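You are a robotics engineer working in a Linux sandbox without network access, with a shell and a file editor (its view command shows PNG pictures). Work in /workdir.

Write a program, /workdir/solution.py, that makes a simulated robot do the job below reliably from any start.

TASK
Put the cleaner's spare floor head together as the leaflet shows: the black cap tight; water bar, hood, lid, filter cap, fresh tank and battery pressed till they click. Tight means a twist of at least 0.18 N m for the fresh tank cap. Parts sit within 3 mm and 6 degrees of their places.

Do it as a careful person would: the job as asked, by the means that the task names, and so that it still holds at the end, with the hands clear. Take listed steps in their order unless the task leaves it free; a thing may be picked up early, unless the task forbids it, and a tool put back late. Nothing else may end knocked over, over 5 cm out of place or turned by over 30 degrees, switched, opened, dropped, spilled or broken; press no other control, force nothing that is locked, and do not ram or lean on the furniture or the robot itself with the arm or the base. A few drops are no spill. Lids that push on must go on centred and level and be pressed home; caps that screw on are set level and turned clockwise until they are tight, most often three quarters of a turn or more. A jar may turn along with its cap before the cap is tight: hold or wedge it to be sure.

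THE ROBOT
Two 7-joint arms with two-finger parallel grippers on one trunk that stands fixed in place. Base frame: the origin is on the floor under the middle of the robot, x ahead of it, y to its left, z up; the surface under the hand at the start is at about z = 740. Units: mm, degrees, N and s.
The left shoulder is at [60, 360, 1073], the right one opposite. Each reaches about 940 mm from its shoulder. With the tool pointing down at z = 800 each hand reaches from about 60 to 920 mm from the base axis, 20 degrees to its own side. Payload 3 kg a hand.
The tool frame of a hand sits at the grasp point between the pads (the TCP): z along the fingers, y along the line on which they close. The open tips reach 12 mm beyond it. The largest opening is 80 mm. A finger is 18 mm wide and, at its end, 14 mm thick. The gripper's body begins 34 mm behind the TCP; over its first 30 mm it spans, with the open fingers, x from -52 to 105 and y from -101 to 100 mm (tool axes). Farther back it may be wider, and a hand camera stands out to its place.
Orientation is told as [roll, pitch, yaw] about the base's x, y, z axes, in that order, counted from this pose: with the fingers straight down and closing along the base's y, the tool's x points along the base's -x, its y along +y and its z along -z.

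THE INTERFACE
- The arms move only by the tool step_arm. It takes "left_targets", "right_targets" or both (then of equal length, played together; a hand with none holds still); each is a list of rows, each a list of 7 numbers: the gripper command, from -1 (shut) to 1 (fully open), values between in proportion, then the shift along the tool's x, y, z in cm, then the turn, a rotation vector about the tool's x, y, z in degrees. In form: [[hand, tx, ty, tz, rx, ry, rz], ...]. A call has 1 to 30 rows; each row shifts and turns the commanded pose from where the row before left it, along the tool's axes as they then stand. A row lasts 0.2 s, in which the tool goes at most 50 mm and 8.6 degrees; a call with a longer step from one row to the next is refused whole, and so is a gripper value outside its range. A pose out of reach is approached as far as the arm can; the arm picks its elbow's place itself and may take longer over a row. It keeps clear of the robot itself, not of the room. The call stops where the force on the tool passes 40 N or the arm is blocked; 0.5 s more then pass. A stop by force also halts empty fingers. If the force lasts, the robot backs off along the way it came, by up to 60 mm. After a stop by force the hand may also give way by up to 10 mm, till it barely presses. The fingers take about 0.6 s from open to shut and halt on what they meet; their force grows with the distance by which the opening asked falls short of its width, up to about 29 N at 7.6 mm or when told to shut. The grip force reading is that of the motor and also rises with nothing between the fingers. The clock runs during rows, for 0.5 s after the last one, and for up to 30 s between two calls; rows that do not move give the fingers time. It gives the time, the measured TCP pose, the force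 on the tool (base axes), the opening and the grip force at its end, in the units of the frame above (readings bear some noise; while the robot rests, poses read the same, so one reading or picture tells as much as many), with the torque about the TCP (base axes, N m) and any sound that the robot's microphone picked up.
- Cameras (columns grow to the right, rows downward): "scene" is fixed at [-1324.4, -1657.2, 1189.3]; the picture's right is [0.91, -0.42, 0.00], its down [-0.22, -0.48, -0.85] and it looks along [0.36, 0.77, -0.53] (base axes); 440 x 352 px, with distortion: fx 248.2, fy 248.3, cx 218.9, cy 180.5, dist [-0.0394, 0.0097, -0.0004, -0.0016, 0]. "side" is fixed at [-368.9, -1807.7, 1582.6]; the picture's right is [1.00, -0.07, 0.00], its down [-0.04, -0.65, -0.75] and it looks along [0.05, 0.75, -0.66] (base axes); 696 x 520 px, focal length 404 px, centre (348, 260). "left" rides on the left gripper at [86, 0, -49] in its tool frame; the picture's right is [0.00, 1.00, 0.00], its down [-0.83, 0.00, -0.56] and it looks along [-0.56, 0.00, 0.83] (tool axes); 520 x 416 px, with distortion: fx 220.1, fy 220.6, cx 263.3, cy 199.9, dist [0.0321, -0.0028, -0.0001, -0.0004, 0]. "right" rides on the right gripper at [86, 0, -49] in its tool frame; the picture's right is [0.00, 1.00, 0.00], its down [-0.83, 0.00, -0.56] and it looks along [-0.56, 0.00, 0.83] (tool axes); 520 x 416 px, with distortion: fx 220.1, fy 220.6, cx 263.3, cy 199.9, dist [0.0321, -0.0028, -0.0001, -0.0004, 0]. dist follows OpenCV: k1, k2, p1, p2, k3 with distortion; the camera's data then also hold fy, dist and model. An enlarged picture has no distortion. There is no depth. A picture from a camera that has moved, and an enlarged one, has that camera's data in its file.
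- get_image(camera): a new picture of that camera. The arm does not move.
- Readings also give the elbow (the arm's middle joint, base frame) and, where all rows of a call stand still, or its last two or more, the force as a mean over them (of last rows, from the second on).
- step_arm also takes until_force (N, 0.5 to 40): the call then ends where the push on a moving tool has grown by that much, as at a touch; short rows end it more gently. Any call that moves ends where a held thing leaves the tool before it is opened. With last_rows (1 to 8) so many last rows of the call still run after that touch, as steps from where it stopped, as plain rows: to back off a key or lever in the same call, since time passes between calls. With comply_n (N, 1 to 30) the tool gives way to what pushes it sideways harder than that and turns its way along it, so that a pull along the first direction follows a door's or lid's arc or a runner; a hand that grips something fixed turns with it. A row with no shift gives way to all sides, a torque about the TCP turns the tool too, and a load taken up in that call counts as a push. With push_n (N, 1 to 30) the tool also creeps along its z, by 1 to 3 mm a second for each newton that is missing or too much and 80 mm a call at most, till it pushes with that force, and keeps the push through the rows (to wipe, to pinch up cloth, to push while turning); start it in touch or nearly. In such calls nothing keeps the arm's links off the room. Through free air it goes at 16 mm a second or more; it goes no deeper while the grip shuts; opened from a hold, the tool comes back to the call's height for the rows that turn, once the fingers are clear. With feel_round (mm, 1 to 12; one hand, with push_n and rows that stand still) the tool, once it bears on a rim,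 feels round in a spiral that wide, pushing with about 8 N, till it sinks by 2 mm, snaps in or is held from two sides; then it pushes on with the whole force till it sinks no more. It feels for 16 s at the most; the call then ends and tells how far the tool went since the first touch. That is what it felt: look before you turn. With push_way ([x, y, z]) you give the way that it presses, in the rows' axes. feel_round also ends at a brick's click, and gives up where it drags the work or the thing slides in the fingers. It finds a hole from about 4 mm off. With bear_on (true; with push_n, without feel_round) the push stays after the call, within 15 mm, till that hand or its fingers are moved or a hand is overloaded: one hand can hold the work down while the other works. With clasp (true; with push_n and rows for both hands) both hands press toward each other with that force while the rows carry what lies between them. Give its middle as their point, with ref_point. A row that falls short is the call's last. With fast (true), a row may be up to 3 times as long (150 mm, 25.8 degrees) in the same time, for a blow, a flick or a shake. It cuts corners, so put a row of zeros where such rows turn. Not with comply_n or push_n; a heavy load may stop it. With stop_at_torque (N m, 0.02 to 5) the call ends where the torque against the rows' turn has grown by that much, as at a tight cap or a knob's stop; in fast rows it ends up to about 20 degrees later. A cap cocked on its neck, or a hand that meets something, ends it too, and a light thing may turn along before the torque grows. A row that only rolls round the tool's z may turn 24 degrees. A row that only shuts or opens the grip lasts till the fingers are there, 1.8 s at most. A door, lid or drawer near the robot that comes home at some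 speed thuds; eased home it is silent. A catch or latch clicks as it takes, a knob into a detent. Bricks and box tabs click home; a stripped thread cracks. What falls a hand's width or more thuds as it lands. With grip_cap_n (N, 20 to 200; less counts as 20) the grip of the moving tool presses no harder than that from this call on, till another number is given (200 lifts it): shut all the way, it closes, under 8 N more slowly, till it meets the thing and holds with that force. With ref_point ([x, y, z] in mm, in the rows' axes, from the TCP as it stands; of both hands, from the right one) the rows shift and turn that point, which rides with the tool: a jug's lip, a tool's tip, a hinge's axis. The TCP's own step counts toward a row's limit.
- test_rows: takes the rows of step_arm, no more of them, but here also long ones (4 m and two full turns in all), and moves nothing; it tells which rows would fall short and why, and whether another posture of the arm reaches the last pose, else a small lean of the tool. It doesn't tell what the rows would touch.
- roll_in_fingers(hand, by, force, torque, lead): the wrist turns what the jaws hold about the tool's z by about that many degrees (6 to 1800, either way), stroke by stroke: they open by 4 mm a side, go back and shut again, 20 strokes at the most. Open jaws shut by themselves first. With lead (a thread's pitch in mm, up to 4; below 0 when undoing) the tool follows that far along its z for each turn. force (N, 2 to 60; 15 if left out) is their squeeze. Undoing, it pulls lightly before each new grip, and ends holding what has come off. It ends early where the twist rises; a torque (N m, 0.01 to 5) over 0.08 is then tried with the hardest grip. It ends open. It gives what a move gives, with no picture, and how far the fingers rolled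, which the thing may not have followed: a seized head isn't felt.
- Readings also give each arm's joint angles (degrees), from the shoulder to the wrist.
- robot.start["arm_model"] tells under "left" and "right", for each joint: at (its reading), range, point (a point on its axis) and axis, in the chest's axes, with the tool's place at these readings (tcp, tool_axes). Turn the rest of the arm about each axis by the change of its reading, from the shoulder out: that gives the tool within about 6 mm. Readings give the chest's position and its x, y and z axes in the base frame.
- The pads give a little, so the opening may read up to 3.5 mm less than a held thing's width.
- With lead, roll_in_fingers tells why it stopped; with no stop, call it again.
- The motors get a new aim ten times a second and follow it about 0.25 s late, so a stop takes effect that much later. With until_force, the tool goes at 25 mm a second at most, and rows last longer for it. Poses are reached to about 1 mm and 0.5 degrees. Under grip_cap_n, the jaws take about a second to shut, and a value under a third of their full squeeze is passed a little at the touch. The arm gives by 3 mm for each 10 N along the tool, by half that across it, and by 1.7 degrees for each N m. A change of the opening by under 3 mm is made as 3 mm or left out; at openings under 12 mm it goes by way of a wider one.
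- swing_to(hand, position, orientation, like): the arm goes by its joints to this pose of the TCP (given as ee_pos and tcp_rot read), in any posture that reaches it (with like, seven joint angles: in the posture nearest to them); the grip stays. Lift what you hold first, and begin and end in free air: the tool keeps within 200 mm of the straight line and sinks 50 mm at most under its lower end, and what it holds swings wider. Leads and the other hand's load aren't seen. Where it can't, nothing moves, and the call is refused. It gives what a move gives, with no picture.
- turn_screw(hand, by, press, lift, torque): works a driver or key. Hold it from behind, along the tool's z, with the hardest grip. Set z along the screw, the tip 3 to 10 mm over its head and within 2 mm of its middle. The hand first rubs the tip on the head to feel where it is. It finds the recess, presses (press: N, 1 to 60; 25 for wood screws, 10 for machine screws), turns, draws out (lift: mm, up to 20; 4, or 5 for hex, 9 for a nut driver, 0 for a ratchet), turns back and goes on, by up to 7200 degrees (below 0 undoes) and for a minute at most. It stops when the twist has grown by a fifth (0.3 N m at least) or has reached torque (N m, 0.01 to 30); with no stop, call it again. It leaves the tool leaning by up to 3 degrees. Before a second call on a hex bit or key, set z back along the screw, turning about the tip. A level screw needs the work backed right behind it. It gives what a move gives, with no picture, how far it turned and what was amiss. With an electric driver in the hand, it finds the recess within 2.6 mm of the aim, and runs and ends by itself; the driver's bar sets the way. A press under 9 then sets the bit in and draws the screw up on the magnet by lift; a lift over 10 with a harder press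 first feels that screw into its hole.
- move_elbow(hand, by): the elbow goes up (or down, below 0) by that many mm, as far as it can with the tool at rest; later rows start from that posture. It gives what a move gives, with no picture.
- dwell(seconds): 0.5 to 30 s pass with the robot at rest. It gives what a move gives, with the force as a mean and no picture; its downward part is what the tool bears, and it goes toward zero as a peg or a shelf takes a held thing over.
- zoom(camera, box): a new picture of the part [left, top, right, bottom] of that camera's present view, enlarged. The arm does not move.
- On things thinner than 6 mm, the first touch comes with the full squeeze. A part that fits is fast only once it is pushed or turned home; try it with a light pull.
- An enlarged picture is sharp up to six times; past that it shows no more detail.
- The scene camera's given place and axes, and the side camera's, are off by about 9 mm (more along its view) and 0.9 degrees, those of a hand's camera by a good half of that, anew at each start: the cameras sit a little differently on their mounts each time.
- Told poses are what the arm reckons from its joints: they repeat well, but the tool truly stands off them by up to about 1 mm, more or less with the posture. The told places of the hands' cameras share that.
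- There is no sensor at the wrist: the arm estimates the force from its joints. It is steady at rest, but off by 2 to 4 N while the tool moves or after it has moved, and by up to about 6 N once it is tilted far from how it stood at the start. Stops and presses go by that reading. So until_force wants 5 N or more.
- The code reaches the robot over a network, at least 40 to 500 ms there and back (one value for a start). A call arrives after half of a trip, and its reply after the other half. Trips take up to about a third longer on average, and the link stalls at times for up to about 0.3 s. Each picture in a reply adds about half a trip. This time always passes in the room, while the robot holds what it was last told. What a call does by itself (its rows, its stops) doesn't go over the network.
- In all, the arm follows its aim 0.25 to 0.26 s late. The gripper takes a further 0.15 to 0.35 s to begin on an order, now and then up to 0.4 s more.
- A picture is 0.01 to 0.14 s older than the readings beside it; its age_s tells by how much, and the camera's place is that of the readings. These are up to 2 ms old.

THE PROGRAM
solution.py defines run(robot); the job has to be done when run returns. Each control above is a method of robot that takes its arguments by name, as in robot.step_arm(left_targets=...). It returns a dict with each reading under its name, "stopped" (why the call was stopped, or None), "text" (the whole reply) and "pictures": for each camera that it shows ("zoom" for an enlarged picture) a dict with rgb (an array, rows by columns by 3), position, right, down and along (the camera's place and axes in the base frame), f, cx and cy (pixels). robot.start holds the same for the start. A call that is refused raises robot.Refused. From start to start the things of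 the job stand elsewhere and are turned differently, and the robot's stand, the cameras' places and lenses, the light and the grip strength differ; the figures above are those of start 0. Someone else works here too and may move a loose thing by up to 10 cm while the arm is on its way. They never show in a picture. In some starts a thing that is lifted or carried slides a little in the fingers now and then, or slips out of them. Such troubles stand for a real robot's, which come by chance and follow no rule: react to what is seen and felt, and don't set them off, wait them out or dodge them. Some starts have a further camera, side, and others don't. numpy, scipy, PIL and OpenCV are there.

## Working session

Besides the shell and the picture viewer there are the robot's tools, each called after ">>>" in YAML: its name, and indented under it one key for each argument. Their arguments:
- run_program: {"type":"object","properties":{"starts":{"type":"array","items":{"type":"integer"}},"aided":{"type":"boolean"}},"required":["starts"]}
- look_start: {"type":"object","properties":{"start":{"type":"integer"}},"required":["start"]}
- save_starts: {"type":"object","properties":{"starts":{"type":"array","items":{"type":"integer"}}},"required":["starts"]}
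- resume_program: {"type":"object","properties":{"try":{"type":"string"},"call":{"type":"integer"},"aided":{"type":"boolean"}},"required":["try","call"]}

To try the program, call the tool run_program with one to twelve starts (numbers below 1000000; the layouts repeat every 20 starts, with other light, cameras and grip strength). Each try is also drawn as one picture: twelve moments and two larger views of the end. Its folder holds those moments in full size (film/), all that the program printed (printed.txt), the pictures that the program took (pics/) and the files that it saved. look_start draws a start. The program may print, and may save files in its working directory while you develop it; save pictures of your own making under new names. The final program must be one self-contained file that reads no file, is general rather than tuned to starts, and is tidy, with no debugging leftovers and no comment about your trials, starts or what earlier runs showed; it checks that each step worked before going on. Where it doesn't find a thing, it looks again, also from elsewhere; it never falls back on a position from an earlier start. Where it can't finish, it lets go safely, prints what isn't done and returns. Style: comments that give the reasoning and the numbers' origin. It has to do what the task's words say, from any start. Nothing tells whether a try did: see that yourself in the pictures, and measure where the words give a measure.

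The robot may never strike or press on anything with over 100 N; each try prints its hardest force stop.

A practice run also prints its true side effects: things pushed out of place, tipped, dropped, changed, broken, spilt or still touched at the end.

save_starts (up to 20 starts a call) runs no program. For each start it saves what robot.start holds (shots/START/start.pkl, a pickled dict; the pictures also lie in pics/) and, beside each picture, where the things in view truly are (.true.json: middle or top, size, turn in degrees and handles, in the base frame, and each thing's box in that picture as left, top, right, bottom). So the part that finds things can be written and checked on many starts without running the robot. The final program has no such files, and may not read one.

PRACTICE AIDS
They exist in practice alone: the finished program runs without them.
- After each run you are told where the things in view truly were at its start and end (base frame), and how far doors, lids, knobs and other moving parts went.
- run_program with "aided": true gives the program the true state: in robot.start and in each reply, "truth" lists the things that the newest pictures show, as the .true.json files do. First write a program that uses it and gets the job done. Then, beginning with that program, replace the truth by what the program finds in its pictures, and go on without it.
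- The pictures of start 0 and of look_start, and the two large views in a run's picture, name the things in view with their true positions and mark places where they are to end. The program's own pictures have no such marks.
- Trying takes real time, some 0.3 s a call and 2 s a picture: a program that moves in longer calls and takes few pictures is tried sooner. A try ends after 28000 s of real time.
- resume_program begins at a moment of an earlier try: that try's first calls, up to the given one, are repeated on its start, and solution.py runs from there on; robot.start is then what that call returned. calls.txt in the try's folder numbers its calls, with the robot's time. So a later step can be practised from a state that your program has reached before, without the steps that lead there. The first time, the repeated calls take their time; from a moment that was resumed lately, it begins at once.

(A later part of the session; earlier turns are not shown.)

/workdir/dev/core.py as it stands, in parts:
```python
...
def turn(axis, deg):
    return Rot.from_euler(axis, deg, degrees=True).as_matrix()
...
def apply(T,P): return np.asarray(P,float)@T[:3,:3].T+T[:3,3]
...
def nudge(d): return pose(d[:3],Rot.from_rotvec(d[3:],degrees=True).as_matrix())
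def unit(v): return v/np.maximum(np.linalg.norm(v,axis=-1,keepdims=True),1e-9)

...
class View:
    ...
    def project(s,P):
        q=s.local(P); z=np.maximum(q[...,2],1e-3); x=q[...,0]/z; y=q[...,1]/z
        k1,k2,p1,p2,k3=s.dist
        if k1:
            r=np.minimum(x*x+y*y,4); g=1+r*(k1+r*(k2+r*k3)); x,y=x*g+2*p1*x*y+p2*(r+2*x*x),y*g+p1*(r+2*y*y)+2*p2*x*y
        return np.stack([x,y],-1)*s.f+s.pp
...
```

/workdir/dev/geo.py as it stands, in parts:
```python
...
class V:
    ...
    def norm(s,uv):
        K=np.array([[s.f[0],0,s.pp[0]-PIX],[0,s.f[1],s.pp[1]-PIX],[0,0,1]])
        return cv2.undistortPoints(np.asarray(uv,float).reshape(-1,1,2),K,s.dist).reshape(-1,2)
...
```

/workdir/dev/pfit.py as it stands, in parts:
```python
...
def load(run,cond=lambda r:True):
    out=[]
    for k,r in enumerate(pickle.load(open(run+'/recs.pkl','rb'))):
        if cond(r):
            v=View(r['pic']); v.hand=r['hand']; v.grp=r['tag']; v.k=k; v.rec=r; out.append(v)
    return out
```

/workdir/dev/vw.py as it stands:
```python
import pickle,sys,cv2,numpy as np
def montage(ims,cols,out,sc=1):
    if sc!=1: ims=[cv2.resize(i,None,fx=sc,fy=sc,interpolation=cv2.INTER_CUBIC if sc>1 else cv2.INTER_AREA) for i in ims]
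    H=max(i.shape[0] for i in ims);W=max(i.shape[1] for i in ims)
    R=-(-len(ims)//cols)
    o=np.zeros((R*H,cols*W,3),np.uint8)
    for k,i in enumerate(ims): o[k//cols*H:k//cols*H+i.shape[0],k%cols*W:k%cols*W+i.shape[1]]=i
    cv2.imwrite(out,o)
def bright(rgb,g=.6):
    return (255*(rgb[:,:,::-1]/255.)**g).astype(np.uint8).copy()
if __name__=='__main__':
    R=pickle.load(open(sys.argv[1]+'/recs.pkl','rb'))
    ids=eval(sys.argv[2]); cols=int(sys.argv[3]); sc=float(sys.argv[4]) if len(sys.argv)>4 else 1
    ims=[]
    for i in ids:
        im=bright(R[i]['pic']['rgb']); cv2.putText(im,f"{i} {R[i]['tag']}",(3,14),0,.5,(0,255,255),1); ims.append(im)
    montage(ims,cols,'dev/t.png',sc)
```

```bash
mkdir -p /workdir/dev && cd /workdir && cat > dev/arm.py <<'E'
from core import *
DOWN=np.diag([-1.,1,-1])
def spin(v): return cv2.Rodrigues(np.radians(np.asarray(v,float)))[0]
def rotvec(R): return Rot.from_matrix(R).as_rotvec(degrees=True)
def shift(T,d): return pose(T[:3,3]+d,T[:3,:3])
class Arm:
    def __init__(s,rig,name):
        s.rig,s.name=rig,name; m=rig.now['arm_model'][name]
        chest=pose(rig.now['chest position'],np.array(rig.now['chest axes']).T)
        s.q0=np.array(m['at']); s.range=np.array(m['range']); s.points=apply(chest,m['point']); s.axes=unit(np.array(m['axis'])@chest[:3,:3].T)
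        u,_,vt=np.linalg.svd(np.array(m['tool_axes']).T); s.tool=chest@pose(m['tcp'],u@vt)
        s.roll_sign=np.sign(s.axes[6]@s.tool[:3,2]); s.opening=80.; s.mount=np.eye(4)
    def read(s,key): return s.rig.now[s.name+'_'+key]
    @property
    def pose(s): return pose(s.read('ee_pos'),turn('xyz',s.read('tcp_rot'))@DOWN)
    @property
    def joints(s): return np.array(s.read('joint angles'))
    def forward(s,q):
        R,t=np.eye(3),np.zeros(3); P,A=[],[]
        for p,a,d in zip(s.points,s.axes,q-s.q0):
            P.append(R@p+t); A.append(R@a); R=R@spin(a*d); t=P[-1]-R@p
        return pose(t,R)@s.tool,np.array(P),np.array(A)
    def solve(s,T,q=None):
        if q is None:
            q=s.q0.copy(); a,b=(T[:2,3]-s.points[0,:2])@[1,1j],(s.tool[:2,3]-s.points[0,:2])@[1,1j]
            q[0]+=np.angle(a/b,deg=True)*s.axes[0,2]
            F=s.forward(q)[0]; x=F[:3,:3].T@T[:3,0]; q[6]+=np.degrees(np.arctan2(x[1],x[0]))*s.roll_sign
        q=np.array(q,float); lo,hi=s.range.T+[[5],[-5]]; W=np.array([1,1,.4,1,.7,1,1])
        for _ in range(30):
            F,P,A=s.forward(q); e=np.r_[T[:3,3]-F[:3,3],3*rotvec(T[:3,:3]@F[:3,:3].T)]
            if np.abs(e).max()<.5:
                q[6]=(q[6]-lo[6])%360+lo[6]
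                return q if q[6]<hi[6] else None
            J=np.r_[np.cross(A,F[:3,3]-P).T*np.pi/180,3*A.T]*W
            d=W*(J.T@np.linalg.solve(J@J.T+.05*np.eye(6),e)); q+=d*min(1,20/np.abs(d).max())
            q[:6]=np.clip(q[:6],lo[:6],hi[:6])
    def rows(s,targets,step=45):
        T,q=s.pose,s.joints; rows=[]
        for G in targets:
            roll=0
            if np.linalg.norm(rotvec(T[:3,:3].T@G[:3,:3]))>20 or np.linalg.norm(G[:2,3]-T[:2,3])>100:
                goal=s.solve(G)
                if goal is not None: roll=(goal[6]-q[6])*s.roll_sign; q=goal
            rest=rotvec(T[:3,:3].T@G[:3,:3]@turn('z',-roll)); d=G[:3,3]-T[:3,3]
            n=int(max(np.linalg.norm(d)/step,np.linalg.norm(rest+[0,0,roll])/7.5))+1
            while True:
                R=[T[:3,:3]@spin(rest*t)@spin([0,0,roll*t]) for t in np.linspace(0,1,n+1)]
                turns=[rotvec(a.T@b) for a,b in zip(R,R[1:])]
                if np.linalg.norm(turns,axis=1).max()<8.3: break
                n+=1
            rows+=[[*(a.T@d/n/10),*r] for a,r in zip(R,turns)]; T=G
        return rows
    def send(s,rows,**options):
        for i in range(0,len(rows),30):
            reply=s.rig.call('step_arm',**{s.name+'_targets':[[s.opening/40-1,*map(float,r)] for r in rows[i:i+30]]},**options)
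            if reply['stopped']: break
        return reply
    def go(s,*targets,step=45,**options): return s.send(s.rows(targets,step),**options)
    def grip(s,opening,**options):
        s.opening=float(np.clip(opening,0,80)); return s.send([[0]*6],**options)
    def view(s,box=None):
        if box is None: p=s.rig.call('get_image',camera=s.name)['pictures'][s.name]
        else: p=s.rig.call('zoom',camera=s.name,box=[int(round(b)) for b in box])['pictures']['zoom']
        return View(p,s.mount)
class Rig:
    def __init__(s,robot):
        s.robot=robot; s.now=dict(robot.start); s.arms=[Arm(s,n) for n in('left','right')]
    def call(s,name,**args):
        reply=getattr(s.robot,name)(**args); s.now.update(reply); return reply
E
cat > dev/rec.py <<'E'
"""recording wrapper round the robot, for practice only"""
import pickle,time,sys
class Rec:
    def __init__(s,robot,verbose=True):
        s._r=robot; s.start=robot.start; s.Refused=robot.Refused; s.log=[]; s.tag=''; s.state={k:v for k,v in robot.start.items() if k not in('pictures','text')}; s.verbose=verbose; s.n=0
    def __getattr__(s,name):
        f=getattr(s._r,name)
        def call(**a):
            r=f(**a); s.n+=1
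            s.state.update({k:v for k,v in r.items() if k not in('pictures','text')})
            if name in('get_image','zoom'):
                h=a['camera']; st=s.state
                s.log.append(dict(hand=h,tag=s.tag,pic=r['pictures']['zoom' if name=='zoom' else h],zoom=name=='zoom',box=a.get('box'),call=s.n,truth=r.get('truth'),
                   **({k:st[h+'_'+v] for k,v in dict(pos='ee_pos',rot='tcp_rot',w='grip_width',q='joint angles').items()} if h in('left','right') else {}),
                   both={g:(st[g+'_ee_pos'],st[g+'_tcp_rot']) for g in('left','right')}))
            elif s.verbose and name!='test_rows':
                h=a.get('hand') or ('left' if 'left_targets' in a else 'right')
                extra=[l for l in r['text'].split('\n') if not l.startswith(('time_s','left_','right_','chest','left joints','right joints')) and l.strip()]
                opt={k:v for k,v in a.items() if 'targets' not in k and k!='hand'}
                print(f"   #{s.n} {r['time_s']:.0f}s {name[:4]} {h[0]} {r[h+'_ee_pos']} {r[h+'_tcp_rot']} F{r[h+'_force']} w{r[h+'_grip_width']} g{r[h+'_finger_force']}",opt or '',('STOP '+str(r['stopped'])) if r['stopped'] else '',*extra, ('q'+str([round(x) for x in r[h+'_joint angles']])) if s.verbose==2 else '')
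            return r
        return call
    def save(s): pickle.dump(s.log,open('recs.pkl','wb'))
E
cat > solution.py <<'E'
import sys,time; sys.path.insert(0,'/workdir/dev')
from arm import *
from rec import Rec
def cam(c,rpy):
    R=turn('xyz',rpy)@DOWN; return pose(np.array(c)-R@[86,0,-49.],R)
def run(robot):
    rb=Rec(robot,2); rig=Rig(rb); L,R=rig.arms
    try:
        L.go(pose((450,300,1050),DOWN)); R.go(pose((450,-300,1050),DOWN))
        for k in range(3): R.go(pose((450,-300,1050),DOWN))
        for yaw in (0,180,-90):
            L.go(pose((480,200,1000),turn('z',yaw-(360 if yaw>100 else 0))@DOWN))
            print('ik',L.solve(L.pose))
            if yaw==0: R.go(cam((480,-150,1040),(0,34.2-90,90)))
            print('ik',R.solve(R.pose))
            rb.tag=f'hand{yaw}'; R.view(); R.view((160,110,360,270))
        L.grip(0); L.go(pose((480,200,1000),DOWN)); rb.tag='shut';R.view((160,110,360,270)); R.view((215,170,305,242))
        rb.dwell(seconds=.5)
        r=rb.test_rows(left_targets=[[1,0,0,0,0,0,90],[1,-50,0,0,0,0,0]]); print(r.keys(), r['text'])
    finally: rb.save()
E
```

```text
(no output)
```

>>> run_program:
  starts: [18]
  aided: true

```text
start 18: the program ran to its end; ended at 26 s after 21 calls; force stops 0; side effects: none; picture: runs/007_start18/film.png
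truly, at the start (base frame, mm): floor head chassis middle [533.0, 88.0, 778.0], turned -90.0 degrees; rear wheel middle [681.0, 418.0, 766.0], turned -91.0 degrees; short roller middle [438.0, 355.0, 767.0], turned -91.0 degrees; lint comb middle [576.0, 352.0, 758.0], turned -91.0 degrees; rear wheel middle [680.0, 364.0, 766.0], turned -91.0 degrees; short roller middle [515.0, 354.0, 767.0], turned -91.0 degrees; lint comb middle [618.0, 351.0, 758.0], turned -91.0 degrees; small dirty-water tank middle [653.0, -124.0, 783.0], turned -84.0 degrees; dirt basket middle [674.0, -301.0, 777.0], turned -84.0 degrees; red float middle [480.0, -201.0, 756.0], turned -84.0 degrees; foam filter middle [473.0, -135.0, 755.0], turned -84.0 degrees; inlet sieve middle [477.0, -266.0, 755.0], turned -84.0 degrees; water bar middle [401.0, -222.0, 755.0], turned -71.0 degrees; roller hood middle [562.0, 494.0, 763.0], turned -1.0 degrees; dirty tank lid middle [547.0, -314.0, 757.0], turned -84.0 degrees; filter cap middle [545.0, -130.0, 757.0], turned -84.0 degrees
truly, at the end (base frame, mm): floor head chassis middle [533.0, 88.0, 778.0], turned -90.0 degrees; rear wheel middle [681.0, 418.0, 766.0], turned -91.0 degrees; short roller middle [438.0, 355.0, 767.0], turned -91.0 degrees; lint comb middle [576.0, 352.0, 758.0], turned -91.0 degrees; rear wheel middle [680.0, 364.0, 766.0], turned -91.0 degrees; short roller middle [515.0, 354.0, 767.0], turned -91.0 degrees; lint comb middle [618.0, 351.0, 758.0], turned -91.0 degrees; small dirty-water tank middle [653.0, -124.0, 783.0], turned -84.0 degrees; dirt basket middle [674.0, -301.0, 777.0], turned -84.0 degrees; red float middle [480.0, -201.0, 756.0], turned -84.0 degrees; foam filter middle [473.0, -135.0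, 755.0], turned -84.0 degrees; inlet sieve middle [477.0, -266.0, 755.0], turned -84.0 degrees; water bar middle [401.0, -222.0, 755.0], turned -71.0 degrees; roller hood middle [562.0, 494.0, 763.0], turned -1.0 degrees; dirty tank lid middle [547.0, -314.0, 757.0], turned -84.0 degrees; filter cap middle [545.0, -130.0, 757.0], turned -84.0 degrees
   #1 1s step l [449.9, 300.1, 1050.4] [-0.1, -0.3, 0.0] F[0.3, 1.8, 1.4] w79.9 g0.0   q[9, -26, 0, 148, 0, 57, 9]
   #2 3s step r [449.9, -299.8, 1049.7] [0.1, -0.3, 0.0] F[2.0, 0.5, -0.6] w79.9 g0.1   q[6, -26, 2, 148, 1, 57, 8]
   #3 4s step r [449.9, -299.9, 1050.1] [0.0, 0.0, 0.0] F[0.7, 0.2, 0.3] w79.9 g0.0   q[6, -26, 2, 148, 1, 58, 8]
   #4 4s step r [449.9, -299.9, 1050.0] [0.0, 0.0, 0.0] F[0.8, 0.2, 0.2] w79.9 g0.1   q[6, -26, 2, 148, 1, 58, 8]
   #5 5s step r [449.9, -299.9, 1050.1] [0.0, 0.0, 0.0] F[0.6, 0.0, 0.3] w79.9 g0.0   q[6, -26, 2, 148, 1, 58, 8]
   #6 6s step l [480.0, 200.6, 999.7] [0.1, 0.0, 0.0] F[-0.1, -0.2, -0.3] w79.9 g0.1   q[14, -11, 7, 143, 2, 49, 20]
ik [ 15.52255745 -11.35612291   5.28017386 142.75042377   1.25380602
  48.600088    19.84886953]
   #7 10s step r [480.2, -60.5, 1081.9] [-0.4, -55.6, 90.5] F[1.0, 0.8, 0.5] w79.9 g0.0   q[40, -12, -15, 140, 70, 50, -114]
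ik [  23.11493203  -11.65611167    0.5385189   139.49856335   72.30020913
   52.59890813 -114.6437121 ]
   #10 16s step l [480.1, 200.1, 1000.0] [-0.1, -0.1, 179.9] F[1.1, 1.6, 1.4] w79.9 g0.0   q[30, -11, -9, 143, -2, 49, -157]
ik [  15.56776937  -11.30200972    5.27731768  142.61934074    1.28998631
   48.77123892 -160.23049377]
ik [  23.09499063  -11.69096705    0.52190496  139.50828423   72.27815091
   52.60422753 -114.40674711]
   #13 19s step l [480.0, 200.1, 1000.3] [0.1, 0.0, -89.5] F[-0.3, 0.3, 0.0] w79.9 g0.0   q[21, -11, 0, 143, 0, 48, -69]
ik [ 15.57390966 -11.44773228   5.27415988 142.77915907   1.34095477
  48.53517197 -69.66382273]
ik [  23.10558704  -11.70675948    0.51767375  139.52502409   72.28092737
   52.59867536 -114.40572593]
   #16 22s step l [480.2, 200.2, 1000.3] [0.1, 0.0, -89.7] F[0.1, 0.6, -0.2] w0.0 g27.5   q[21, -11, 0, 143, 0, 48, -69]
   #17 25s step l [480.3, 200.3, 1000.3] [-0.3, 0.0, 0.1] F[0.6, 0.5, 0.1] w0.0 g27.5   q[12, -12, 8, 143, 3, 49, 19]
   #20 26s dwel r [480.3, -60.8, 1082.1] [-0.1, -55.6, 90.1] F[1.1, 1.0, 0.5] w79.9 g0.1 {'seconds': 0.5}  q[40, -12, -15, 140, 70, 50, -113]
dict_keys(['stopped', 'text', 'left hand would fall short', 'truth', 'pictures']) left hand would fall short: row 2 (row 2: the arm would meet the other arm; short by 274.0 mm and 0.0 degrees; no clear posture reaches the last pose from here)
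```

```bash
cd /workdir && python3 - <<'E'
import sys; sys.path.insert(0,'dev')
from arm import *
from vw import *
R=pickle.load(open('runs/007_start18/recs.pkl','rb'))
ims=[]
D=nudge(np.array([-1.24,-0.68,-4.2,0.18,-0.17,0.8]))
for i in (1,3,5,6,7):
    r=R[i]; v=View(r['pic'],D); im=cv2.resize(bright(v.rgb,.9),None,fx=1.3,fy=1.3)
    p,rot=r['both']['left']; T=pose(p,turn('xyz',rot)@DOWN)
    ax=0 if i!=5 else 1
    for a in range(-100,121,20):
        for z in range(-200,21,20):
            P=[0,0,z]; P[ax]=a
            u=(v.project(apply(T,P))+.5)*1.3-.5
            cv2.circle(im,tuple(int(round(x)) for x in u),2 if a and z else 3,(0,0,255) if a and z else (255,0,0),-1)
    ims.append(im)
montage(ims,3,'dev/t.png')
E
```

```text
(no output)
```

View /workdir/dev/t.png

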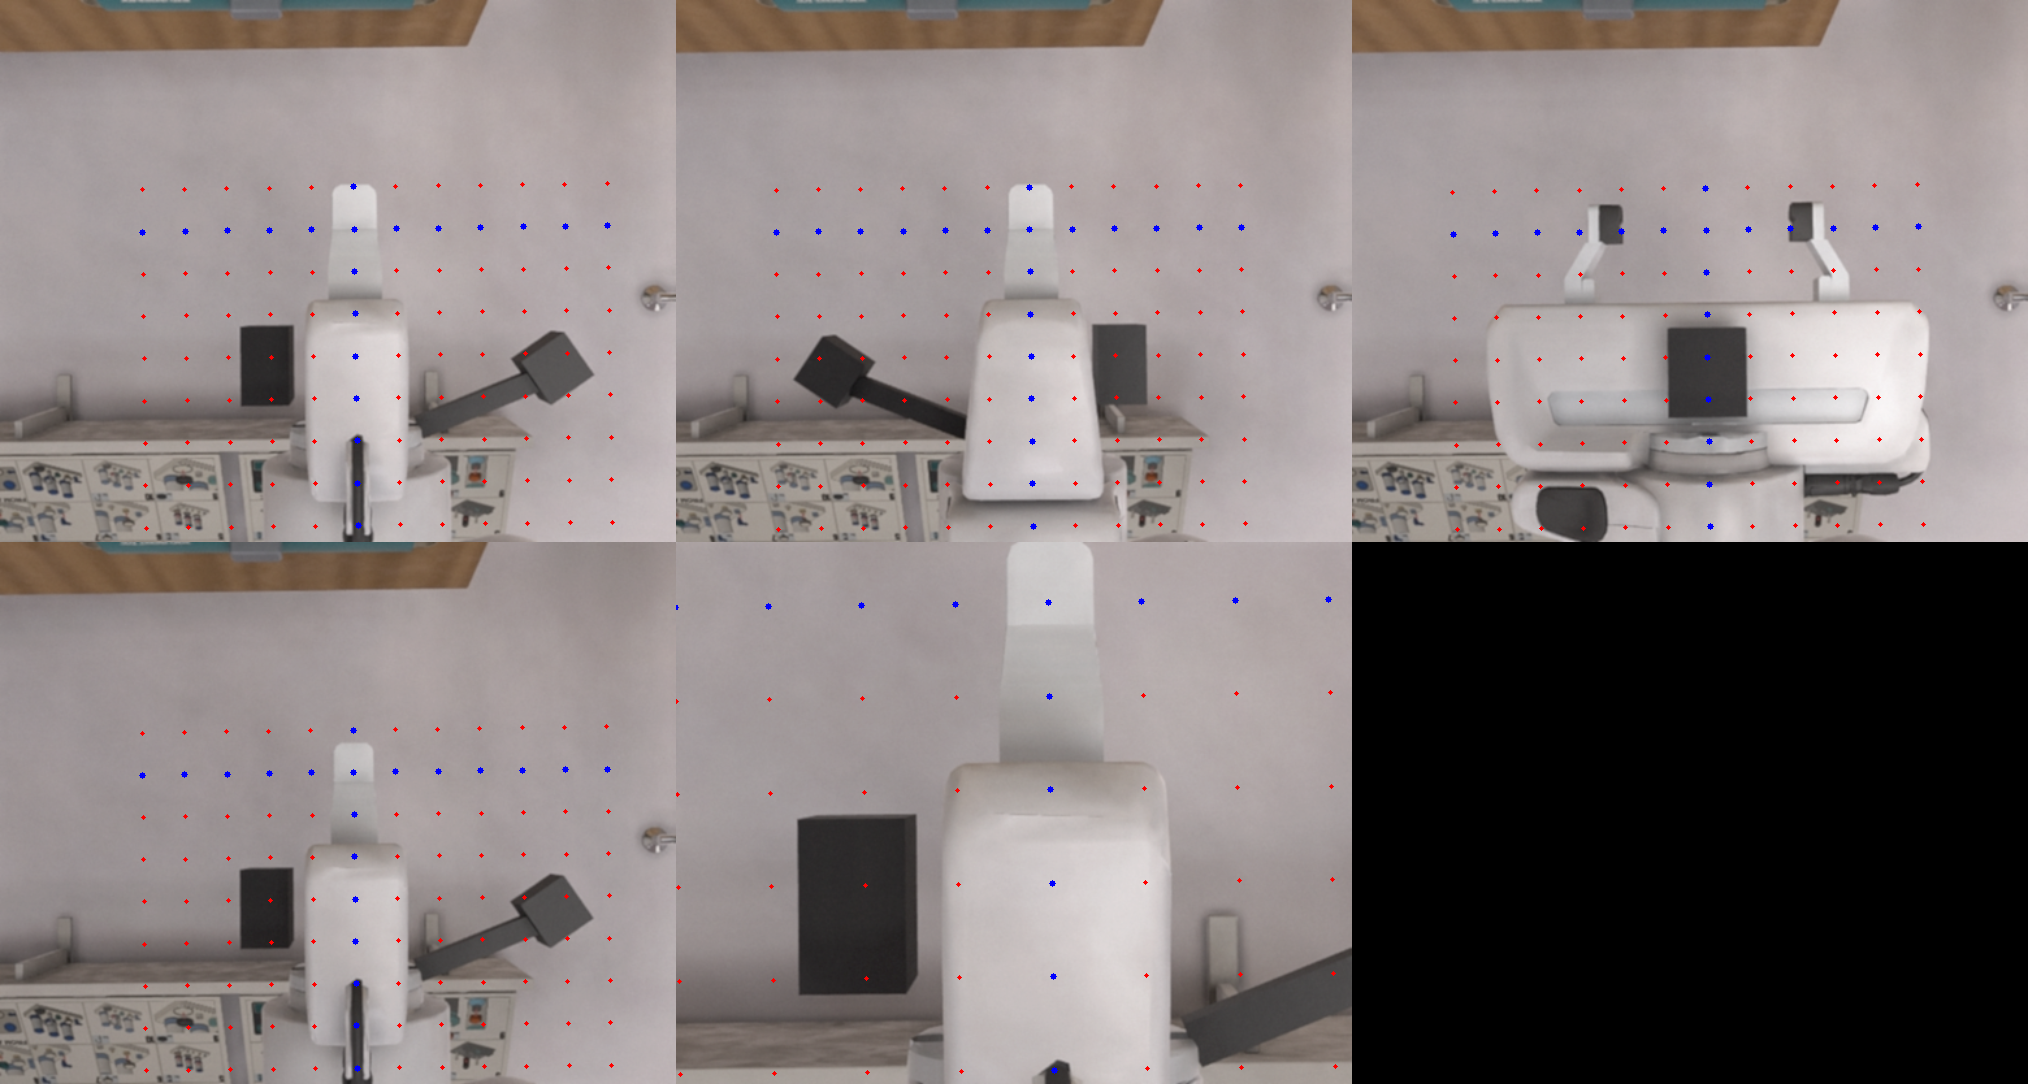

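```bash
cd /workdir && cat > solution.py <<'E'
import sys,time,os; sys.path.insert(0,'/workdir/dev')
from arm import *
from rec import Rec
def cam(c,tilt,yaw=0):
    R=turn('yz',[34.2-tilt,yaw])@DOWN; return pose(np.array(c)-R@[86,0,-49.],R)
def zoomat(a,full,P,width):
    u=full.project(np.array(P,float)); w=max(87,width*full.f[0]/np.linalg.norm(P-full.c)); h=.8*w
    x=np.clip(u[0]-w/2,0,520-w); y=np.clip(u[1]-h/2,0,416-h); return a.view((x,y,x+w,y+h))
def run(robot):
    rb=Rec(robot,0); rig=Rig(rb); L,R=rig.arms
    n=int(os.getcwd().split('start')[1])
    C=np.array([t for t in robot.start['truth'] if 'chassis' in t['name']][0]['centre']) if isinstance(robot.start['truth'],list) else None
    try:
        R.go(pose((400,-500,1080),DOWN))
        for a,P in((L,[(480,100),(680,100),(680,450),(480,450)]),(R,[(480,-250),(680,-250)])):
            for k,(x,y) in enumerate(P):
                a.go(cam((x,y,1110),10)); a.grip(80); rb.tag=f's{x}_{y}'; v=a.view()
                if k==0:
                    for w in(80,0):
                        a.grip(w); rb.tag=f'finger{w}'
                        if w: a.view((0,216,250,416)); a.view((270,216,520,416))
                        else: a.view((135,216,385,416))
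                    a.opening=80
            if n%20<6:
                for yaw in((-170,-90,0,80) if a is L else (-60,20,110,180)):
                    a.go(cam(C+turn('z',yaw)@[-110,0,260],25,yaw)); a.grip(80); rb.tag=f'c{a.name}{yaw}'; v=a.view(); zoomat(a,v,C-[0,0,10],400)
            a.go(pose((400,500 if a is L else -500,1080),DOWN))
    finally: rb.save()
E
```

```text
(no output)
```

>>> run_program:
  starts: [100,101,102,103,104,105,106,107,108,109]
  aided: true

```text
start 100: the program ran to its end; ended at 76 s after 63 calls; force stops 0; side effects: none; picture: runs/008_start100/film.png
truly, at the start (base frame, mm): floor head chassis middle [528.0, 106.0, 778.0], turned -97.0 degrees; rear wheel middle [673.0, 427.0, 766.0], turned -90.0 degrees; short roller middle [431.0, 359.0, 767.0], turned -90.0 degrees; lint comb middle [569.0, 359.0, 758.0], turned -90.0 degrees; rear wheel middle [750.0, 373.0, 762.0], turned 140.0 degrees; short roller middle [508.0, 359.0, 767.0], turned -90.0 degrees; lint comb middle [611.0, 359.0, 758.0], turned -90.0 degrees; small dirty-water tank middle [782.0, -180.0, 779.0], turned -5.0 degrees; dirt basket middle [652.0, -303.0, 777.0], turned -90.0 degrees; red float middle [470.0, -183.0, 756.0], turned -90.0 degrees; foam filter middle [470.0, -117.0, 755.0], turned -90.0 degrees; inlet sieve middle [460.0, -247.0, 755.0], turned -90.0 degrees; water bar middle [414.0, -215.0, 757.0], turned -90.0 degrees; roller hood middle [552.0, 500.0, 763.0], turned 0.0 degrees; dirty tank lid middle [524.0, -303.0, 757.0], turned -90.0 degrees; filter cap middle [542.0, -119.0, 757.0], turned -90.0 degrees
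truly, at the end (base frame, mm): floor head chassis middle [528.0, 106.0, 778.0], turned -97.0 degrees; rear wheel middle [673.0, 427.0, 766.0], turned -90.0 degrees; short roller middle [431.0, 359.0, 767.0], turned -90.0 degrees; lint comb middle [569.0, 359.0, 758.0], turned -90.0 degrees; rear wheel middle [750.0, 373.0, 762.0], turned 140.0 degrees; short roller middle [508.0, 359.0, 767.0], turned -90.0 degrees; lint comb middle [611.0, 359.0, 758.0], turned -90.0 degrees; small dirty-water tank middle [782.0, -180.0, 779.0], turned -5.0 degrees; dirt basket middle [652.0, -303.0, 777.0], turned -90.0 degrees; red float middle [470.0, -183.0, 756.0], turned -90.0 degrees; foam filter middle [470.0, -117.0, 755.0], turned -90.0 degrees; inlet sieve middle [460.0, -247.0, 755.0], turned -90.0 degrees; water bar middle [414.0, -215.0, 757.0], turned -90.0 degrees; roller hood middle [552.0, 500.0, 763.0], turned 0.0 degrees; dirty tank lid middle [524.0, -303.0, 757.0], turned -90.0 degrees; filter cap middle [542.0, -119.0, 757.0], turned -90.0 degrees

start 101: the program ran to its end; ended at 68 s after 63 calls; force stops 0; side effects: none; picture: runs/008_start101/film.png
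truly, at the start (base frame, mm): floor head chassis middle [518.0, 59.0, 778.0], turned 2.0 degrees; rear wheel middle [692.0, 323.0, 762.0], turned 9.0 degrees; short roller middle [381.0, 309.0, 767.0], turned -90.0 degrees; lint comb middle [519.0, 309.0, 758.0], turned -90.0 degrees; rear wheel middle [623.0, 323.0, 766.0], turned -90.0 degrees; short roller middle [458.0, 309.0, 767.0], turned -90.0 degrees; lint comb middle [561.0, 309.0, 758.0], turned -90.0 degrees; small dirty-water tank middle [578.0, -185.0, 783.0], turned -91.0 degrees; dirt basket middle [602.0, -353.0, 777.0], turned -90.0 degrees; red float middle [420.0, -233.0, 756.0], turned -90.0 degrees; foam filter middle [420.0, -167.0, 755.0], turned -90.0 degrees; inlet sieve middle [410.0, -297.0, 755.0], turned -90.0 degrees; water bar middle [340.0, -214.0, 755.0], turned 92.0 degrees; roller hood middle [502.0, 450.0, 763.0], turned 0.0 degrees; dirty tank lid middle [474.0, -353.0, 757.0], turned -90.0 degrees; filter cap middle [492.0, -169.0, 757.0], turned -90.0 degrees
truly, at the end (base frame, mm): floor head chassis middle [518.0, 59.0, 778.0], turned 2.0 degrees; rear wheel middle [692.0, 323.0, 762.0], turned 9.0 degrees; short roller middle [381.0, 309.0, 767.0], turned -90.0 degrees; lint comb middle [519.0, 309.0, 758.0], turned -90.0 degrees; rear wheel middle [623.0, 323.0, 766.0], turned -90.0 degrees; short roller middle [458.0, 309.0, 767.0], turned -90.0 degrees; lint comb middle [561.0, 309.0, 758.0], turned -90.0 degrees; small dirty-water tank middle [578.0, -185.0, 783.0], turned -91.0 degrees; dirt basket middle [602.0, -353.0, 777.0], turned -90.0 degrees; red float middle [420.0, -233.0, 756.0], turned -90.0 degrees; foam filter middle [420.0, -167.0, 755.0],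 turned -90.0 degrees; inlet sieve middle [410.0, -297.0, 755.0], turned -90.0 degrees; water bar middle [340.0, -214.0, 755.0], turned 92.0 degrees; roller hood middle [502.0, 450.0, 763.0], turned 0.0 degrees; dirty tank lid middle [474.0, -353.0, 757.0], turned -90.0 degrees; filter cap middle [492.0, -169.0, 757.0], turned -90.0 degrees

start 102: the program ran to its end; ended at 70 s after 63 calls; force stops 0; side effects: none; picture: runs/008_start102/film.png
truly, at the start (base frame, mm): floor head chassis middle [476.0, 152.0, 778.0], turned 99.0 degrees; rear wheel middle [756.0, 427.0, 762.0], turned 109.0 degrees; short roller middle [379.0, 409.0, 767.0], turned -90.0 degrees; lint comb middle [519.0, 409.0, 758.0], turned -90.0 degrees; rear wheel middle [699.0, 468.0, 762.0], turned -34.0 degrees; short roller middle [456.0, 409.0, 767.0], turned -90.0 degrees; lint comb middle [561.0, 409.0, 758.0], turned -90.0 degrees; small dirty-water tank middle [607.0, -85.0, 783.0], turned -88.0 degrees; dirt basket middle [616.0, -263.0, 777.0], turned -88.0 degrees; red float middle [416.0, -157.0, 756.0], turned 87.0 degrees; foam filter middle [427.0, -84.0, 755.0], turned -88.0 degrees; inlet sieve middle [422.0, -214.0, 755.0], turned -88.0 degrees; water bar middle [354.0, -197.0, 755.0], turned -95.0 degrees; roller hood middle [502.0, 550.0, 763.0], turned 0.0 degrees; dirty tank lid middle [488.0, -268.0, 757.0], turned -88.0 degrees; filter cap middle [499.0, -83.0, 757.0], turned -88.0 degrees
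truly, at the end (base frame, mm): floor head chassis middle [476.0, 152.0, 778.0], turned 99.0 degrees; rear wheel middle [756.0, 427.0, 762.0], turned 109.0 degrees; short roller middle [379.0, 409.0, 767.0], turned -90.0 degrees; lint comb middle [519.0, 409.0, 758.0], turned -90.0 degrees; rear wheel middle [699.0, 468.0, 762.0], turned -34.0 degrees; short roller middle [456.0, 409.0, 767.0], turned -90.0 degrees; lint comb middle [561.0, 409.0, 758.0], turned -90.0 degrees; small dirty-water tank middle [607.0, -85.0, 783.0], turned -88.0 degrees; dirt basket middle [616.0, -263.0, 777.0], turned -88.0 degrees; red float middle [416.0, -157.0, 756.0], turned 87.0 degrees; foam filter middle [427.0, -84.0, 755.0], turned -88.0 degrees; inlet sieve middle [422.0, -214.0, 755.0], turned -88.0 degrees; water bar middle [354.0, -197.0, 755.0], turned -95.0 degrees; roller hood middle [502.0, 550.0, 763.0], turned 0.0 degrees; dirty tank lid middle [488.0, -268.0, 757.0], turned -88.0 degrees; filter cap middle [499.0, -83.0, 757.0], turned -88.0 degrees

start 103: the program ran to its end; ended at 70 s after 63 calls; force stops 0; side effects: none; picture: runs/008_start103/film.png
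truly, at the start (base frame, mm): floor head chassis middle [500.0, 145.0, 778.0], turned 98.0 degrees; rear wheel middle [623.0, 477.0, 766.0], turned -90.0 degrees; short roller middle [381.0, 409.0, 767.0], turned -90.0 degrees; lint comb middle [519.0, 409.0, 758.0], turned -90.0 degrees; rear wheel middle [696.0, 453.0, 762.0], turned -163.0 degrees; short roller middle [458.0, 409.0, 767.0], turned -90.0 degrees; lint comb middle [561.0, 409.0, 758.0], turned -90.0 degrees; small dirty-water tank middle [614.0, -85.0, 783.0], turned -89.0 degrees; dirt basket middle [620.0, -263.0, 777.0], turned -89.0 degrees; red float middle [436.0, -147.0, 756.0], turned -89.0 degrees; foam filter middle [434.0, -81.0, 755.0], turned -89.0 degrees; inlet sieve middle [427.0, -211.0, 755.0], turned -89.0 degrees; water bar middle [380.0, -180.0, 757.0], turned -89.0 degrees; roller hood middle [502.0, 550.0, 763.0], turned 0.0 degrees; dirty tank lid middle [492.0, -266.0, 757.0], turned -89.0 degrees; filter cap middle [506.0, -81.0, 757.0], turned -89.0 degrees
truly, at the end (base frame, mm): floor head chassis middle [500.0, 145.0, 778.0], turned 98.0 degrees; rear wheel middle [623.0, 477.0, 766.0], turned -90.0 degrees; short roller middle [381.0, 409.0, 767.0], turned -90.0 degrees; lint comb middle [519.0, 409.0, 758.0], turned -90.0 degrees; rear wheel middle [696.0, 453.0, 762.0], turned -163.0 degrees; short roller middle [458.0, 409.0, 767.0], turned -90.0 degrees; lint comb middle [561.0, 409.0, 758.0], turned -90.0 degrees; small dirty-water tank middle [614.0, -85.0, 783.0], turned -89.0 degrees; dirt basket middle [620.0, -263.0, 777.0], turned -89.0 degrees; red float middle [436.0, -147.0, 756.0], turned -89.0 degrees; foam filter middle [434.0, -81.0, 755.0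], turned -89.0 degrees; inlet sieve middle [427.0, -211.0, 755.0], turned -89.0 degrees; water bar middle [380.0, -180.0, 757.0], turned -89.0 degrees; roller hood middle [502.0, 550.0, 763.0], turned 0.0 degrees; dirty tank lid middle [492.0, -266.0, 757.0], turned -89.0 degrees; filter cap middle [506.0, -81.0, 757.0], turned -89.0 degrees

start 104: the program ran to its end; ended at 77 s after 63 calls; force stops 0; side effects: none; picture: runs/008_start104/film.png
truly, at the start (base frame, mm): floor head chassis middle [461.0, 94.0, 778.0], turned -93.0 degrees; rear wheel middle [623.0, 427.0, 766.0], turned -90.0 degrees; short roller middle [381.0, 359.0, 767.0], turned -90.0 degrees; lint comb middle [519.0, 359.0, 758.0], turned -90.0 degrees; rear wheel middle [686.0, 429.0, 762.0], turned -49.0 degrees; short roller middle [458.0, 359.0, 767.0], turned -90.0 degrees; lint comb middle [561.0, 359.0, 758.0], turned -90.0 degrees; small dirty-water tank middle [581.0, -185.0, 783.0], turned 148.0 degrees; dirt basket middle [602.0, -303.0, 777.0], turned -90.0 degrees; red float middle [420.0, -183.0, 756.0], turned -90.0 degrees; foam filter middle [420.0, -117.0, 755.0], turned -90.0 degrees; inlet sieve middle [410.0, -247.0, 755.0], turned -90.0 degrees; water bar middle [364.0, -215.0, 757.0], turned -90.0 degrees; roller hood middle [502.0, 500.0, 763.0], turned 0.0 degrees; dirty tank lid middle [474.0, -303.0, 757.0], turned -90.0 degrees; filter cap middle [492.0, -119.0, 757.0], turned -90.0 degrees
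truly, at the end (base frame, mm): floor head chassis middle [461.0, 94.0, 778.0], turned -93.0 degrees; rear wheel middle [623.0, 427.0, 766.0], turned -90.0 degrees; short roller middle [381.0, 359.0, 767.0], turned -90.0 degrees; lint comb middle [519.0, 359.0, 758.0], turned -90.0 degrees; rear wheel middle [686.0, 429.0, 762.0], turned -49.0 degrees; short roller middle [458.0, 359.0, 767.0], turned -90.0 degrees; lint comb middle [561.0, 359.0, 758.0], turned -90.0 degrees; small dirty-water tank middle [581.0, -185.0, 783.0], turned 148.0 degrees; dirt basket middle [602.0, -303.0, 777.0], turned -90.0 degrees; red float middle [420.0, -183.0, 756.0], turned -90.0 degrees; foam filter middle [420.0, -117.0, 755.0], turned -90.0 degrees; inlet sieve middle [410.0, -247.0, 755.0], turned -90.0 degrees; water bar middle [364.0, -215.0, 757.0], turned -90.0 degrees; roller hood middle [502.0, 500.0, 763.0], turned 0.0 degrees; dirty tank lid middle [474.0, -303.0, 757.0], turned -90.0 degrees; filter cap middle [492.0, -119.0, 757.0], turned -90.0 degrees

start 105: the program ran to its end; ended at 71 s after 63 calls; force stops 0; side effects: none; picture: runs/008_start105/film.png
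truly, at the start (base frame, mm): floor head chassis middle [515.0, 99.0, 778.0], turned -95.0 degrees; rear wheel middle [744.0, 478.0, 762.0], turned 114.0 degrees; short roller middle [431.0, 359.0, 767.0], turned -90.0 degrees; lint comb middle [554.0, 372.0, 758.0], turned 89.0 degrees; rear wheel middle [673.0, 373.0, 766.0], turned -90.0 degrees; short roller middle [508.0, 359.0, 767.0], turned -90.0 degrees; lint comb middle [611.0, 359.0, 758.0], turned -90.0 degrees; small dirty-water tank middle [671.0, -132.0, 783.0], turned -91.0 degrees; dirt basket middle [670.0, -310.0, 777.0], turned -91.0 degrees; red float middle [490.0, -187.0, 756.0], turned -91.0 degrees; foam filter middle [491.0, -121.0, 755.0], turned -91.0 degrees; inlet sieve middle [479.0, -251.0, 755.0], turned -91.0 degrees; water bar middle [434.0, -218.0, 757.0], turned -91.0 degrees; roller hood middle [552.0, 500.0, 763.0], turned 0.0 degrees; dirty tank lid middle [542.0, -308.0, 757.0], turned -91.0 degrees; filter cap middle [563.0, -124.0, 757.0], turned -91.0 degrees
truly, at the end (base frame, mm): floor head chassis middle [515.0, 99.0, 778.0], turned -95.0 degrees; rear wheel middle [744.0, 478.0, 762.0], turned 114.0 degrees; short roller middle [431.0, 359.0, 767.0], turned -90.0 degrees; lint comb middle [554.0, 372.0, 758.0], turned 89.0 degrees; rear wheel middle [673.0, 373.0, 766.0], turned -90.0 degrees; short roller middle [508.0, 359.0, 767.0], turned -90.0 degrees; lint comb middle [611.0, 359.0, 758.0], turned -90.0 degrees; small dirty-water tank middle [671.0, -132.0, 783.0], turned -91.0 degrees; dirt basket middle [670.0, -310.0, 777.0], turned -91.0 degrees; red float middle [490.0, -187.0, 756.0], turned -91.0 degrees; foam filter middle [491.0, -121.0,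 755.0], turned -91.0 degrees; inlet sieve middle [479.0, -251.0, 755.0], turned -91.0 degrees; water bar middle [434.0, -218.0, 757.0], turned -91.0 degrees; roller hood middle [552.0, 500.0, 763.0], turned 0.0 degrees; dirty tank lid middle [542.0, -308.0, 757.0], turned -91.0 degrees; filter cap middle [563.0, -124.0, 757.0], turned -91.0 degrees

start 106: the program ran to its end; ended at 32 s after 31 calls; force stops 0; side effects: none; picture: runs/008_start106/film.png
truly, at the start (base frame, mm): floor head chassis middle [459.0, 94.0, 778.0], turned -86.0 degrees; rear wheel middle [546.0, 395.0, 766.0], turned -5.0 degrees; short roller middle [331.0, 359.0, 767.0], turned -90.0 degrees; lint comb middle [469.0, 359.0, 758.0], turned -90.0 degrees; rear wheel middle [650.0, 450.0, 762.0], turned -150.0 degrees; short roller middle [408.0, 359.0, 767.0], turned -90.0 degrees; lint comb middle [511.0, 359.0, 758.0], turned -90.0 degrees; small dirty-water tank middle [548.0, -123.0, 783.0], turned -88.0 degrees; dirt basket middle [557.0, -301.0, 777.0], turned -88.0 degrees; red float middle [370.0, -188.0, 756.0], turned -88.0 degrees; foam filter middle [368.0, -122.0, 755.0], turned -88.0 degrees; inlet sieve middle [363.0, -253.0, 755.0], turned -88.0 degrees; water bar middle [292.0, -247.0, 755.0], turned -75.0 degrees; roller hood middle [452.0, 500.0, 763.0], turned 0.0 degrees; dirty tank lid middle [429.0, -306.0, 757.0], turned -88.0 degrees; filter cap middle [440.0, -122.0, 757.0], turned -88.0 degrees
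truly, at the end (base frame, mm): floor head chassis middle [459.0, 94.0, 778.0], turned -86.0 degrees; rear wheel middle [546.0, 395.0, 766.0], turned -5.0 degrees; short roller middle [331.0, 359.0, 767.0], turned -90.0 degrees; lint comb middle [469.0, 359.0, 758.0], turned -90.0 degrees; rear wheel middle [650.0, 450.0, 762.0], turned -150.0 degrees; short roller middle [408.0, 359.0, 767.0], turned -90.0 degrees; lint comb middle [511.0, 359.0, 758.0], turned -90.0 degrees; small dirty-water tank middle [548.0, -123.0, 783.0], turned -88.0 degrees; dirt basket middle [557.0, -301.0, 777.0], turned -88.0 degrees; red float middle [370.0, -188.0, 756.0], turned -88.0 degrees; foam filter middle [368.0, -122.0, 755.0], turned -88.0 degrees; inlet sieve middle [363.0, -253.0, 755.0], turned -88.0 degrees; water bar middle [292.0, -247.0, 755.0], turned -75.0 degrees; roller hood middle [452.0, 500.0, 763.0], turned 0.0 degrees; dirty tank lid middle [429.0, -306.0, 757.0], turned -88.0 degrees; filter cap middle [440.0, -122.0, 757.0], turned -88.0 degrees

start 107: the program ran to its end; ended at 35 s after 31 calls; force stops 0; side effects: none; picture: runs/008_start107/film.png
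truly, at the start (base frame, mm): floor head chassis middle [429.0, 133.0, 778.0], turned -4.0 degrees; rear wheel middle [434.0, 596.0, 766.0], turned 0.0 degrees; short roller middle [502.0, 354.0, 767.0], turned 0.0 degrees; lint comb middle [502.0, 492.0, 758.0], turned 0.0 degrees; rear wheel middle [488.0, 596.0, 766.0], turned 0.0 degrees; short roller middle [502.0, 431.0, 767.0], turned 0.0 degrees; lint comb middle [645.0, 509.0, 754.0], turned -129.0 degrees; small dirty-water tank middle [577.0, -88.0, 783.0], turned -91.0 degrees; dirt basket middle [578.0, -266.0, 777.0], turned -91.0 degrees; red float middle [397.0, -144.0, 756.0], turned -91.0 degrees; foam filter middle [397.0, -78.0, 755.0], turned -91.0 degrees; inlet sieve middle [386.0, -208.0, 755.0], turned -91.0 degrees; water bar middle [340.0, -176.0, 757.0], turned -91.0 degrees; roller hood middle [361.0, 475.0, 763.0], turned 90.0 degrees; dirty tank lid middle [450.0, -265.0, 757.0], turned -91.0 degrees; filter cap middle [469.0, -81.0, 757.0], turned -91.0 degrees
truly, at the end (base frame, mm): floor head chassis middle [429.0, 133.0, 778.0], turned -4.0 degrees; rear wheel middle [434.0, 596.0, 766.0], turned 0.0 degrees; short roller middle [502.0, 354.0, 767.0], turned 0.0 degrees; lint comb middle [502.0, 492.0, 758.0], turned 0.0 degrees; rear wheel middle [488.0, 596.0, 766.0], turned 0.0 degrees; short roller middle [502.0, 431.0, 767.0], turned 0.0 degrees; lint comb middle [645.0, 509.0, 754.0], turned -129.0 degrees; small dirty-water tank middle [577.0, -88.0, 783.0], turned -91.0 degrees; dirt basket middle [578.0, -266.0, 777.0], turned -91.0 degrees; red float middle [397.0, -144.0, 756.0], turned -91.0 degrees; foam filter middle [397.0, -78.0, 755.0], turned -91.0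 degrees; inlet sieve middle [386.0, -208.0, 755.0], turned -91.0 degrees; water bar middle [340.0, -176.0, 757.0], turned -91.0 degrees; roller hood middle [361.0, 475.0, 763.0], turned 90.0 degrees; dirty tank lid middle [450.0, -265.0, 757.0], turned -91.0 degrees; filter cap middle [469.0, -81.0, 757.0], turned -91.0 degrees

start 108: the program ran to its end; ended at 38 s after 31 calls; force stops 0; side effects: none; picture: runs/008_start108/film.png
truly, at the start (base frame, mm): floor head chassis middle [413.0, 44.0, 778.0], turned 6.0 degrees; rear wheel middle [573.0, 377.0, 766.0], turned -90.0 degrees; short roller middle [331.0, 309.0, 767.0], turned -90.0 degrees; lint comb middle [469.0, 309.0, 758.0], turned -90.0 degrees; rear wheel middle [573.0, 323.0, 766.0], turned -90.0 degrees; short roller middle [408.0, 309.0, 767.0], turned -90.0 degrees; lint comb middle [511.0, 309.0, 758.0], turned -90.0 degrees; small dirty-water tank middle [685.0, -239.0, 779.0], turned -112.0 degrees; dirt basket middle [546.0, -359.0, 777.0], turned -91.0 degrees; red float middle [367.0, -235.0, 756.0], turned -91.0 degrees; foam filter middle [369.0, -169.0, 755.0], turned -91.0 degrees; inlet sieve middle [375.0, -293.0, 755.0], turned -16.0 degrees; water bar middle [310.0, -266.0, 757.0], turned -91.0 degrees; roller hood middle [452.0, 450.0, 763.0], turned 0.0 degrees; dirty tank lid middle [418.0, -356.0, 757.0], turned -91.0 degrees; filter cap middle [441.0, -173.0, 757.0], turned -91.0 degrees
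truly, at the end (base frame, mm): floor head chassis middle [413.0, 44.0, 778.0], turned 6.0 degrees; rear wheel middle [573.0, 377.0, 766.0], turned -90.0 degrees; short roller middle [331.0, 309.0, 767.0], turned -90.0 degrees; lint comb middle [469.0, 309.0, 758.0], turned -90.0 degrees; rear wheel middle [573.0, 323.0, 766.0], turned -90.0 degrees; short roller middle [408.0, 309.0, 767.0], turned -90.0 degrees; lint comb middle [511.0, 309.0, 758.0], turned -90.0 degrees; small dirty-water tank middle [685.0, -239.0, 779.0], turned -112.0 degrees; dirt basket middle [546.0, -359.0, 777.0], turned -91.0 degrees; red float middle [367.0, -235.0, 756.0], turned -91.0 degrees; foam filter middle [369.0, -169.0, 755.0], turned -91.0 degrees; inlet sieve middle [375.0, -293.0, 755.0], turned -16.0 degrees; water bar middle [310.0, -266.0, 757.0], turned -91.0 degrees; roller hood middle [452.0, 450.0, 763.0], turned 0.0 degrees; dirty tank lid middle [418.0, -356.0, 757.0], turned -91.0 degrees; filter cap middle [441.0, -173.0, 757.0], turned -91.0 degrees

start 109: the program ran to its end; ended at 34 s after 31 calls; force stops 0; side effects: none; picture: runs/008_start109/film.png
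truly, at the start (base frame, mm): floor head chassis middle [428.0, 135.0, 778.0], turned -91.0 degrees; rear wheel middle [544.0, 439.0, 766.0], turned 5.0 degrees; short roller middle [331.0, 409.0, 767.0], turned -90.0 degrees; lint comb middle [469.0, 409.0, 758.0], turned -90.0 degrees; rear wheel middle [643.0, 393.0, 762.0], turned 164.0 degrees; short roller middle [408.0, 409.0, 767.0], turned -90.0 degrees; lint comb middle [511.0, 409.0, 758.0], turned -90.0 degrees; small dirty-water tank middle [542.0, -74.0, 783.0], turned -89.0 degrees; dirt basket middle [547.0, -252.0, 777.0], turned -89.0 degrees; red float middle [363.0, -135.0, 756.0], turned -89.0 degrees; foam filter middle [362.0, -69.0, 755.0], turned -89.0 degrees; inlet sieve middle [354.0, -200.0, 755.0], turned -89.0 degrees; water bar middle [308.0, -168.0, 757.0], turned -89.0 degrees; roller hood middle [452.0, 550.0, 763.0], turned 0.0 degrees; dirty tank lid middle [419.0, -254.0, 757.0], turned -89.0 degrees; filter cap middle [434.0, -70.0, 757.0], turned -89.0 degrees
truly, at the end (base frame, mm): floor head chassis middle [428.0, 135.0, 778.0], turned -91.0 degrees; rear wheel middle [544.0, 439.0, 766.0], turned 5.0 degrees; short roller middle [331.0, 409.0, 767.0], turned -90.0 degrees; lint comb middle [469.0, 409.0, 758.0], turned -90.0 degrees; rear wheel middle [643.0, 393.0, 762.0], turned 164.0 degrees; short roller middle [408.0, 409.0, 767.0], turned -90.0 degrees; lint comb middle [511.0, 409.0, 758.0], turned -90.0 degrees; small dirty-water tank middle [542.0, -74.0, 783.0], turned -89.0 degrees; dirt basket middle [547.0, -252.0, 777.0], turned -89.0 degrees; red float middle [363.0, -135.0, 756.0], turned -89.0 degrees; foam filter middle [362.0, -69.0, 755.0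], turned -89.0 degrees; inlet sieve middle [354.0, -200.0, 755.0], turned -89.0 degrees; water bar middle [308.0, -168.0, 757.0], turned -89.0 degrees; roller hood middle [452.0, 550.0, 763.0], turned 0.0 degrees; dirty tank lid middle [419.0, -254.0, 757.0], turned -89.0 degrees; filter cap middle [434.0, -70.0, 757.0], turned -89.0 degrees
```

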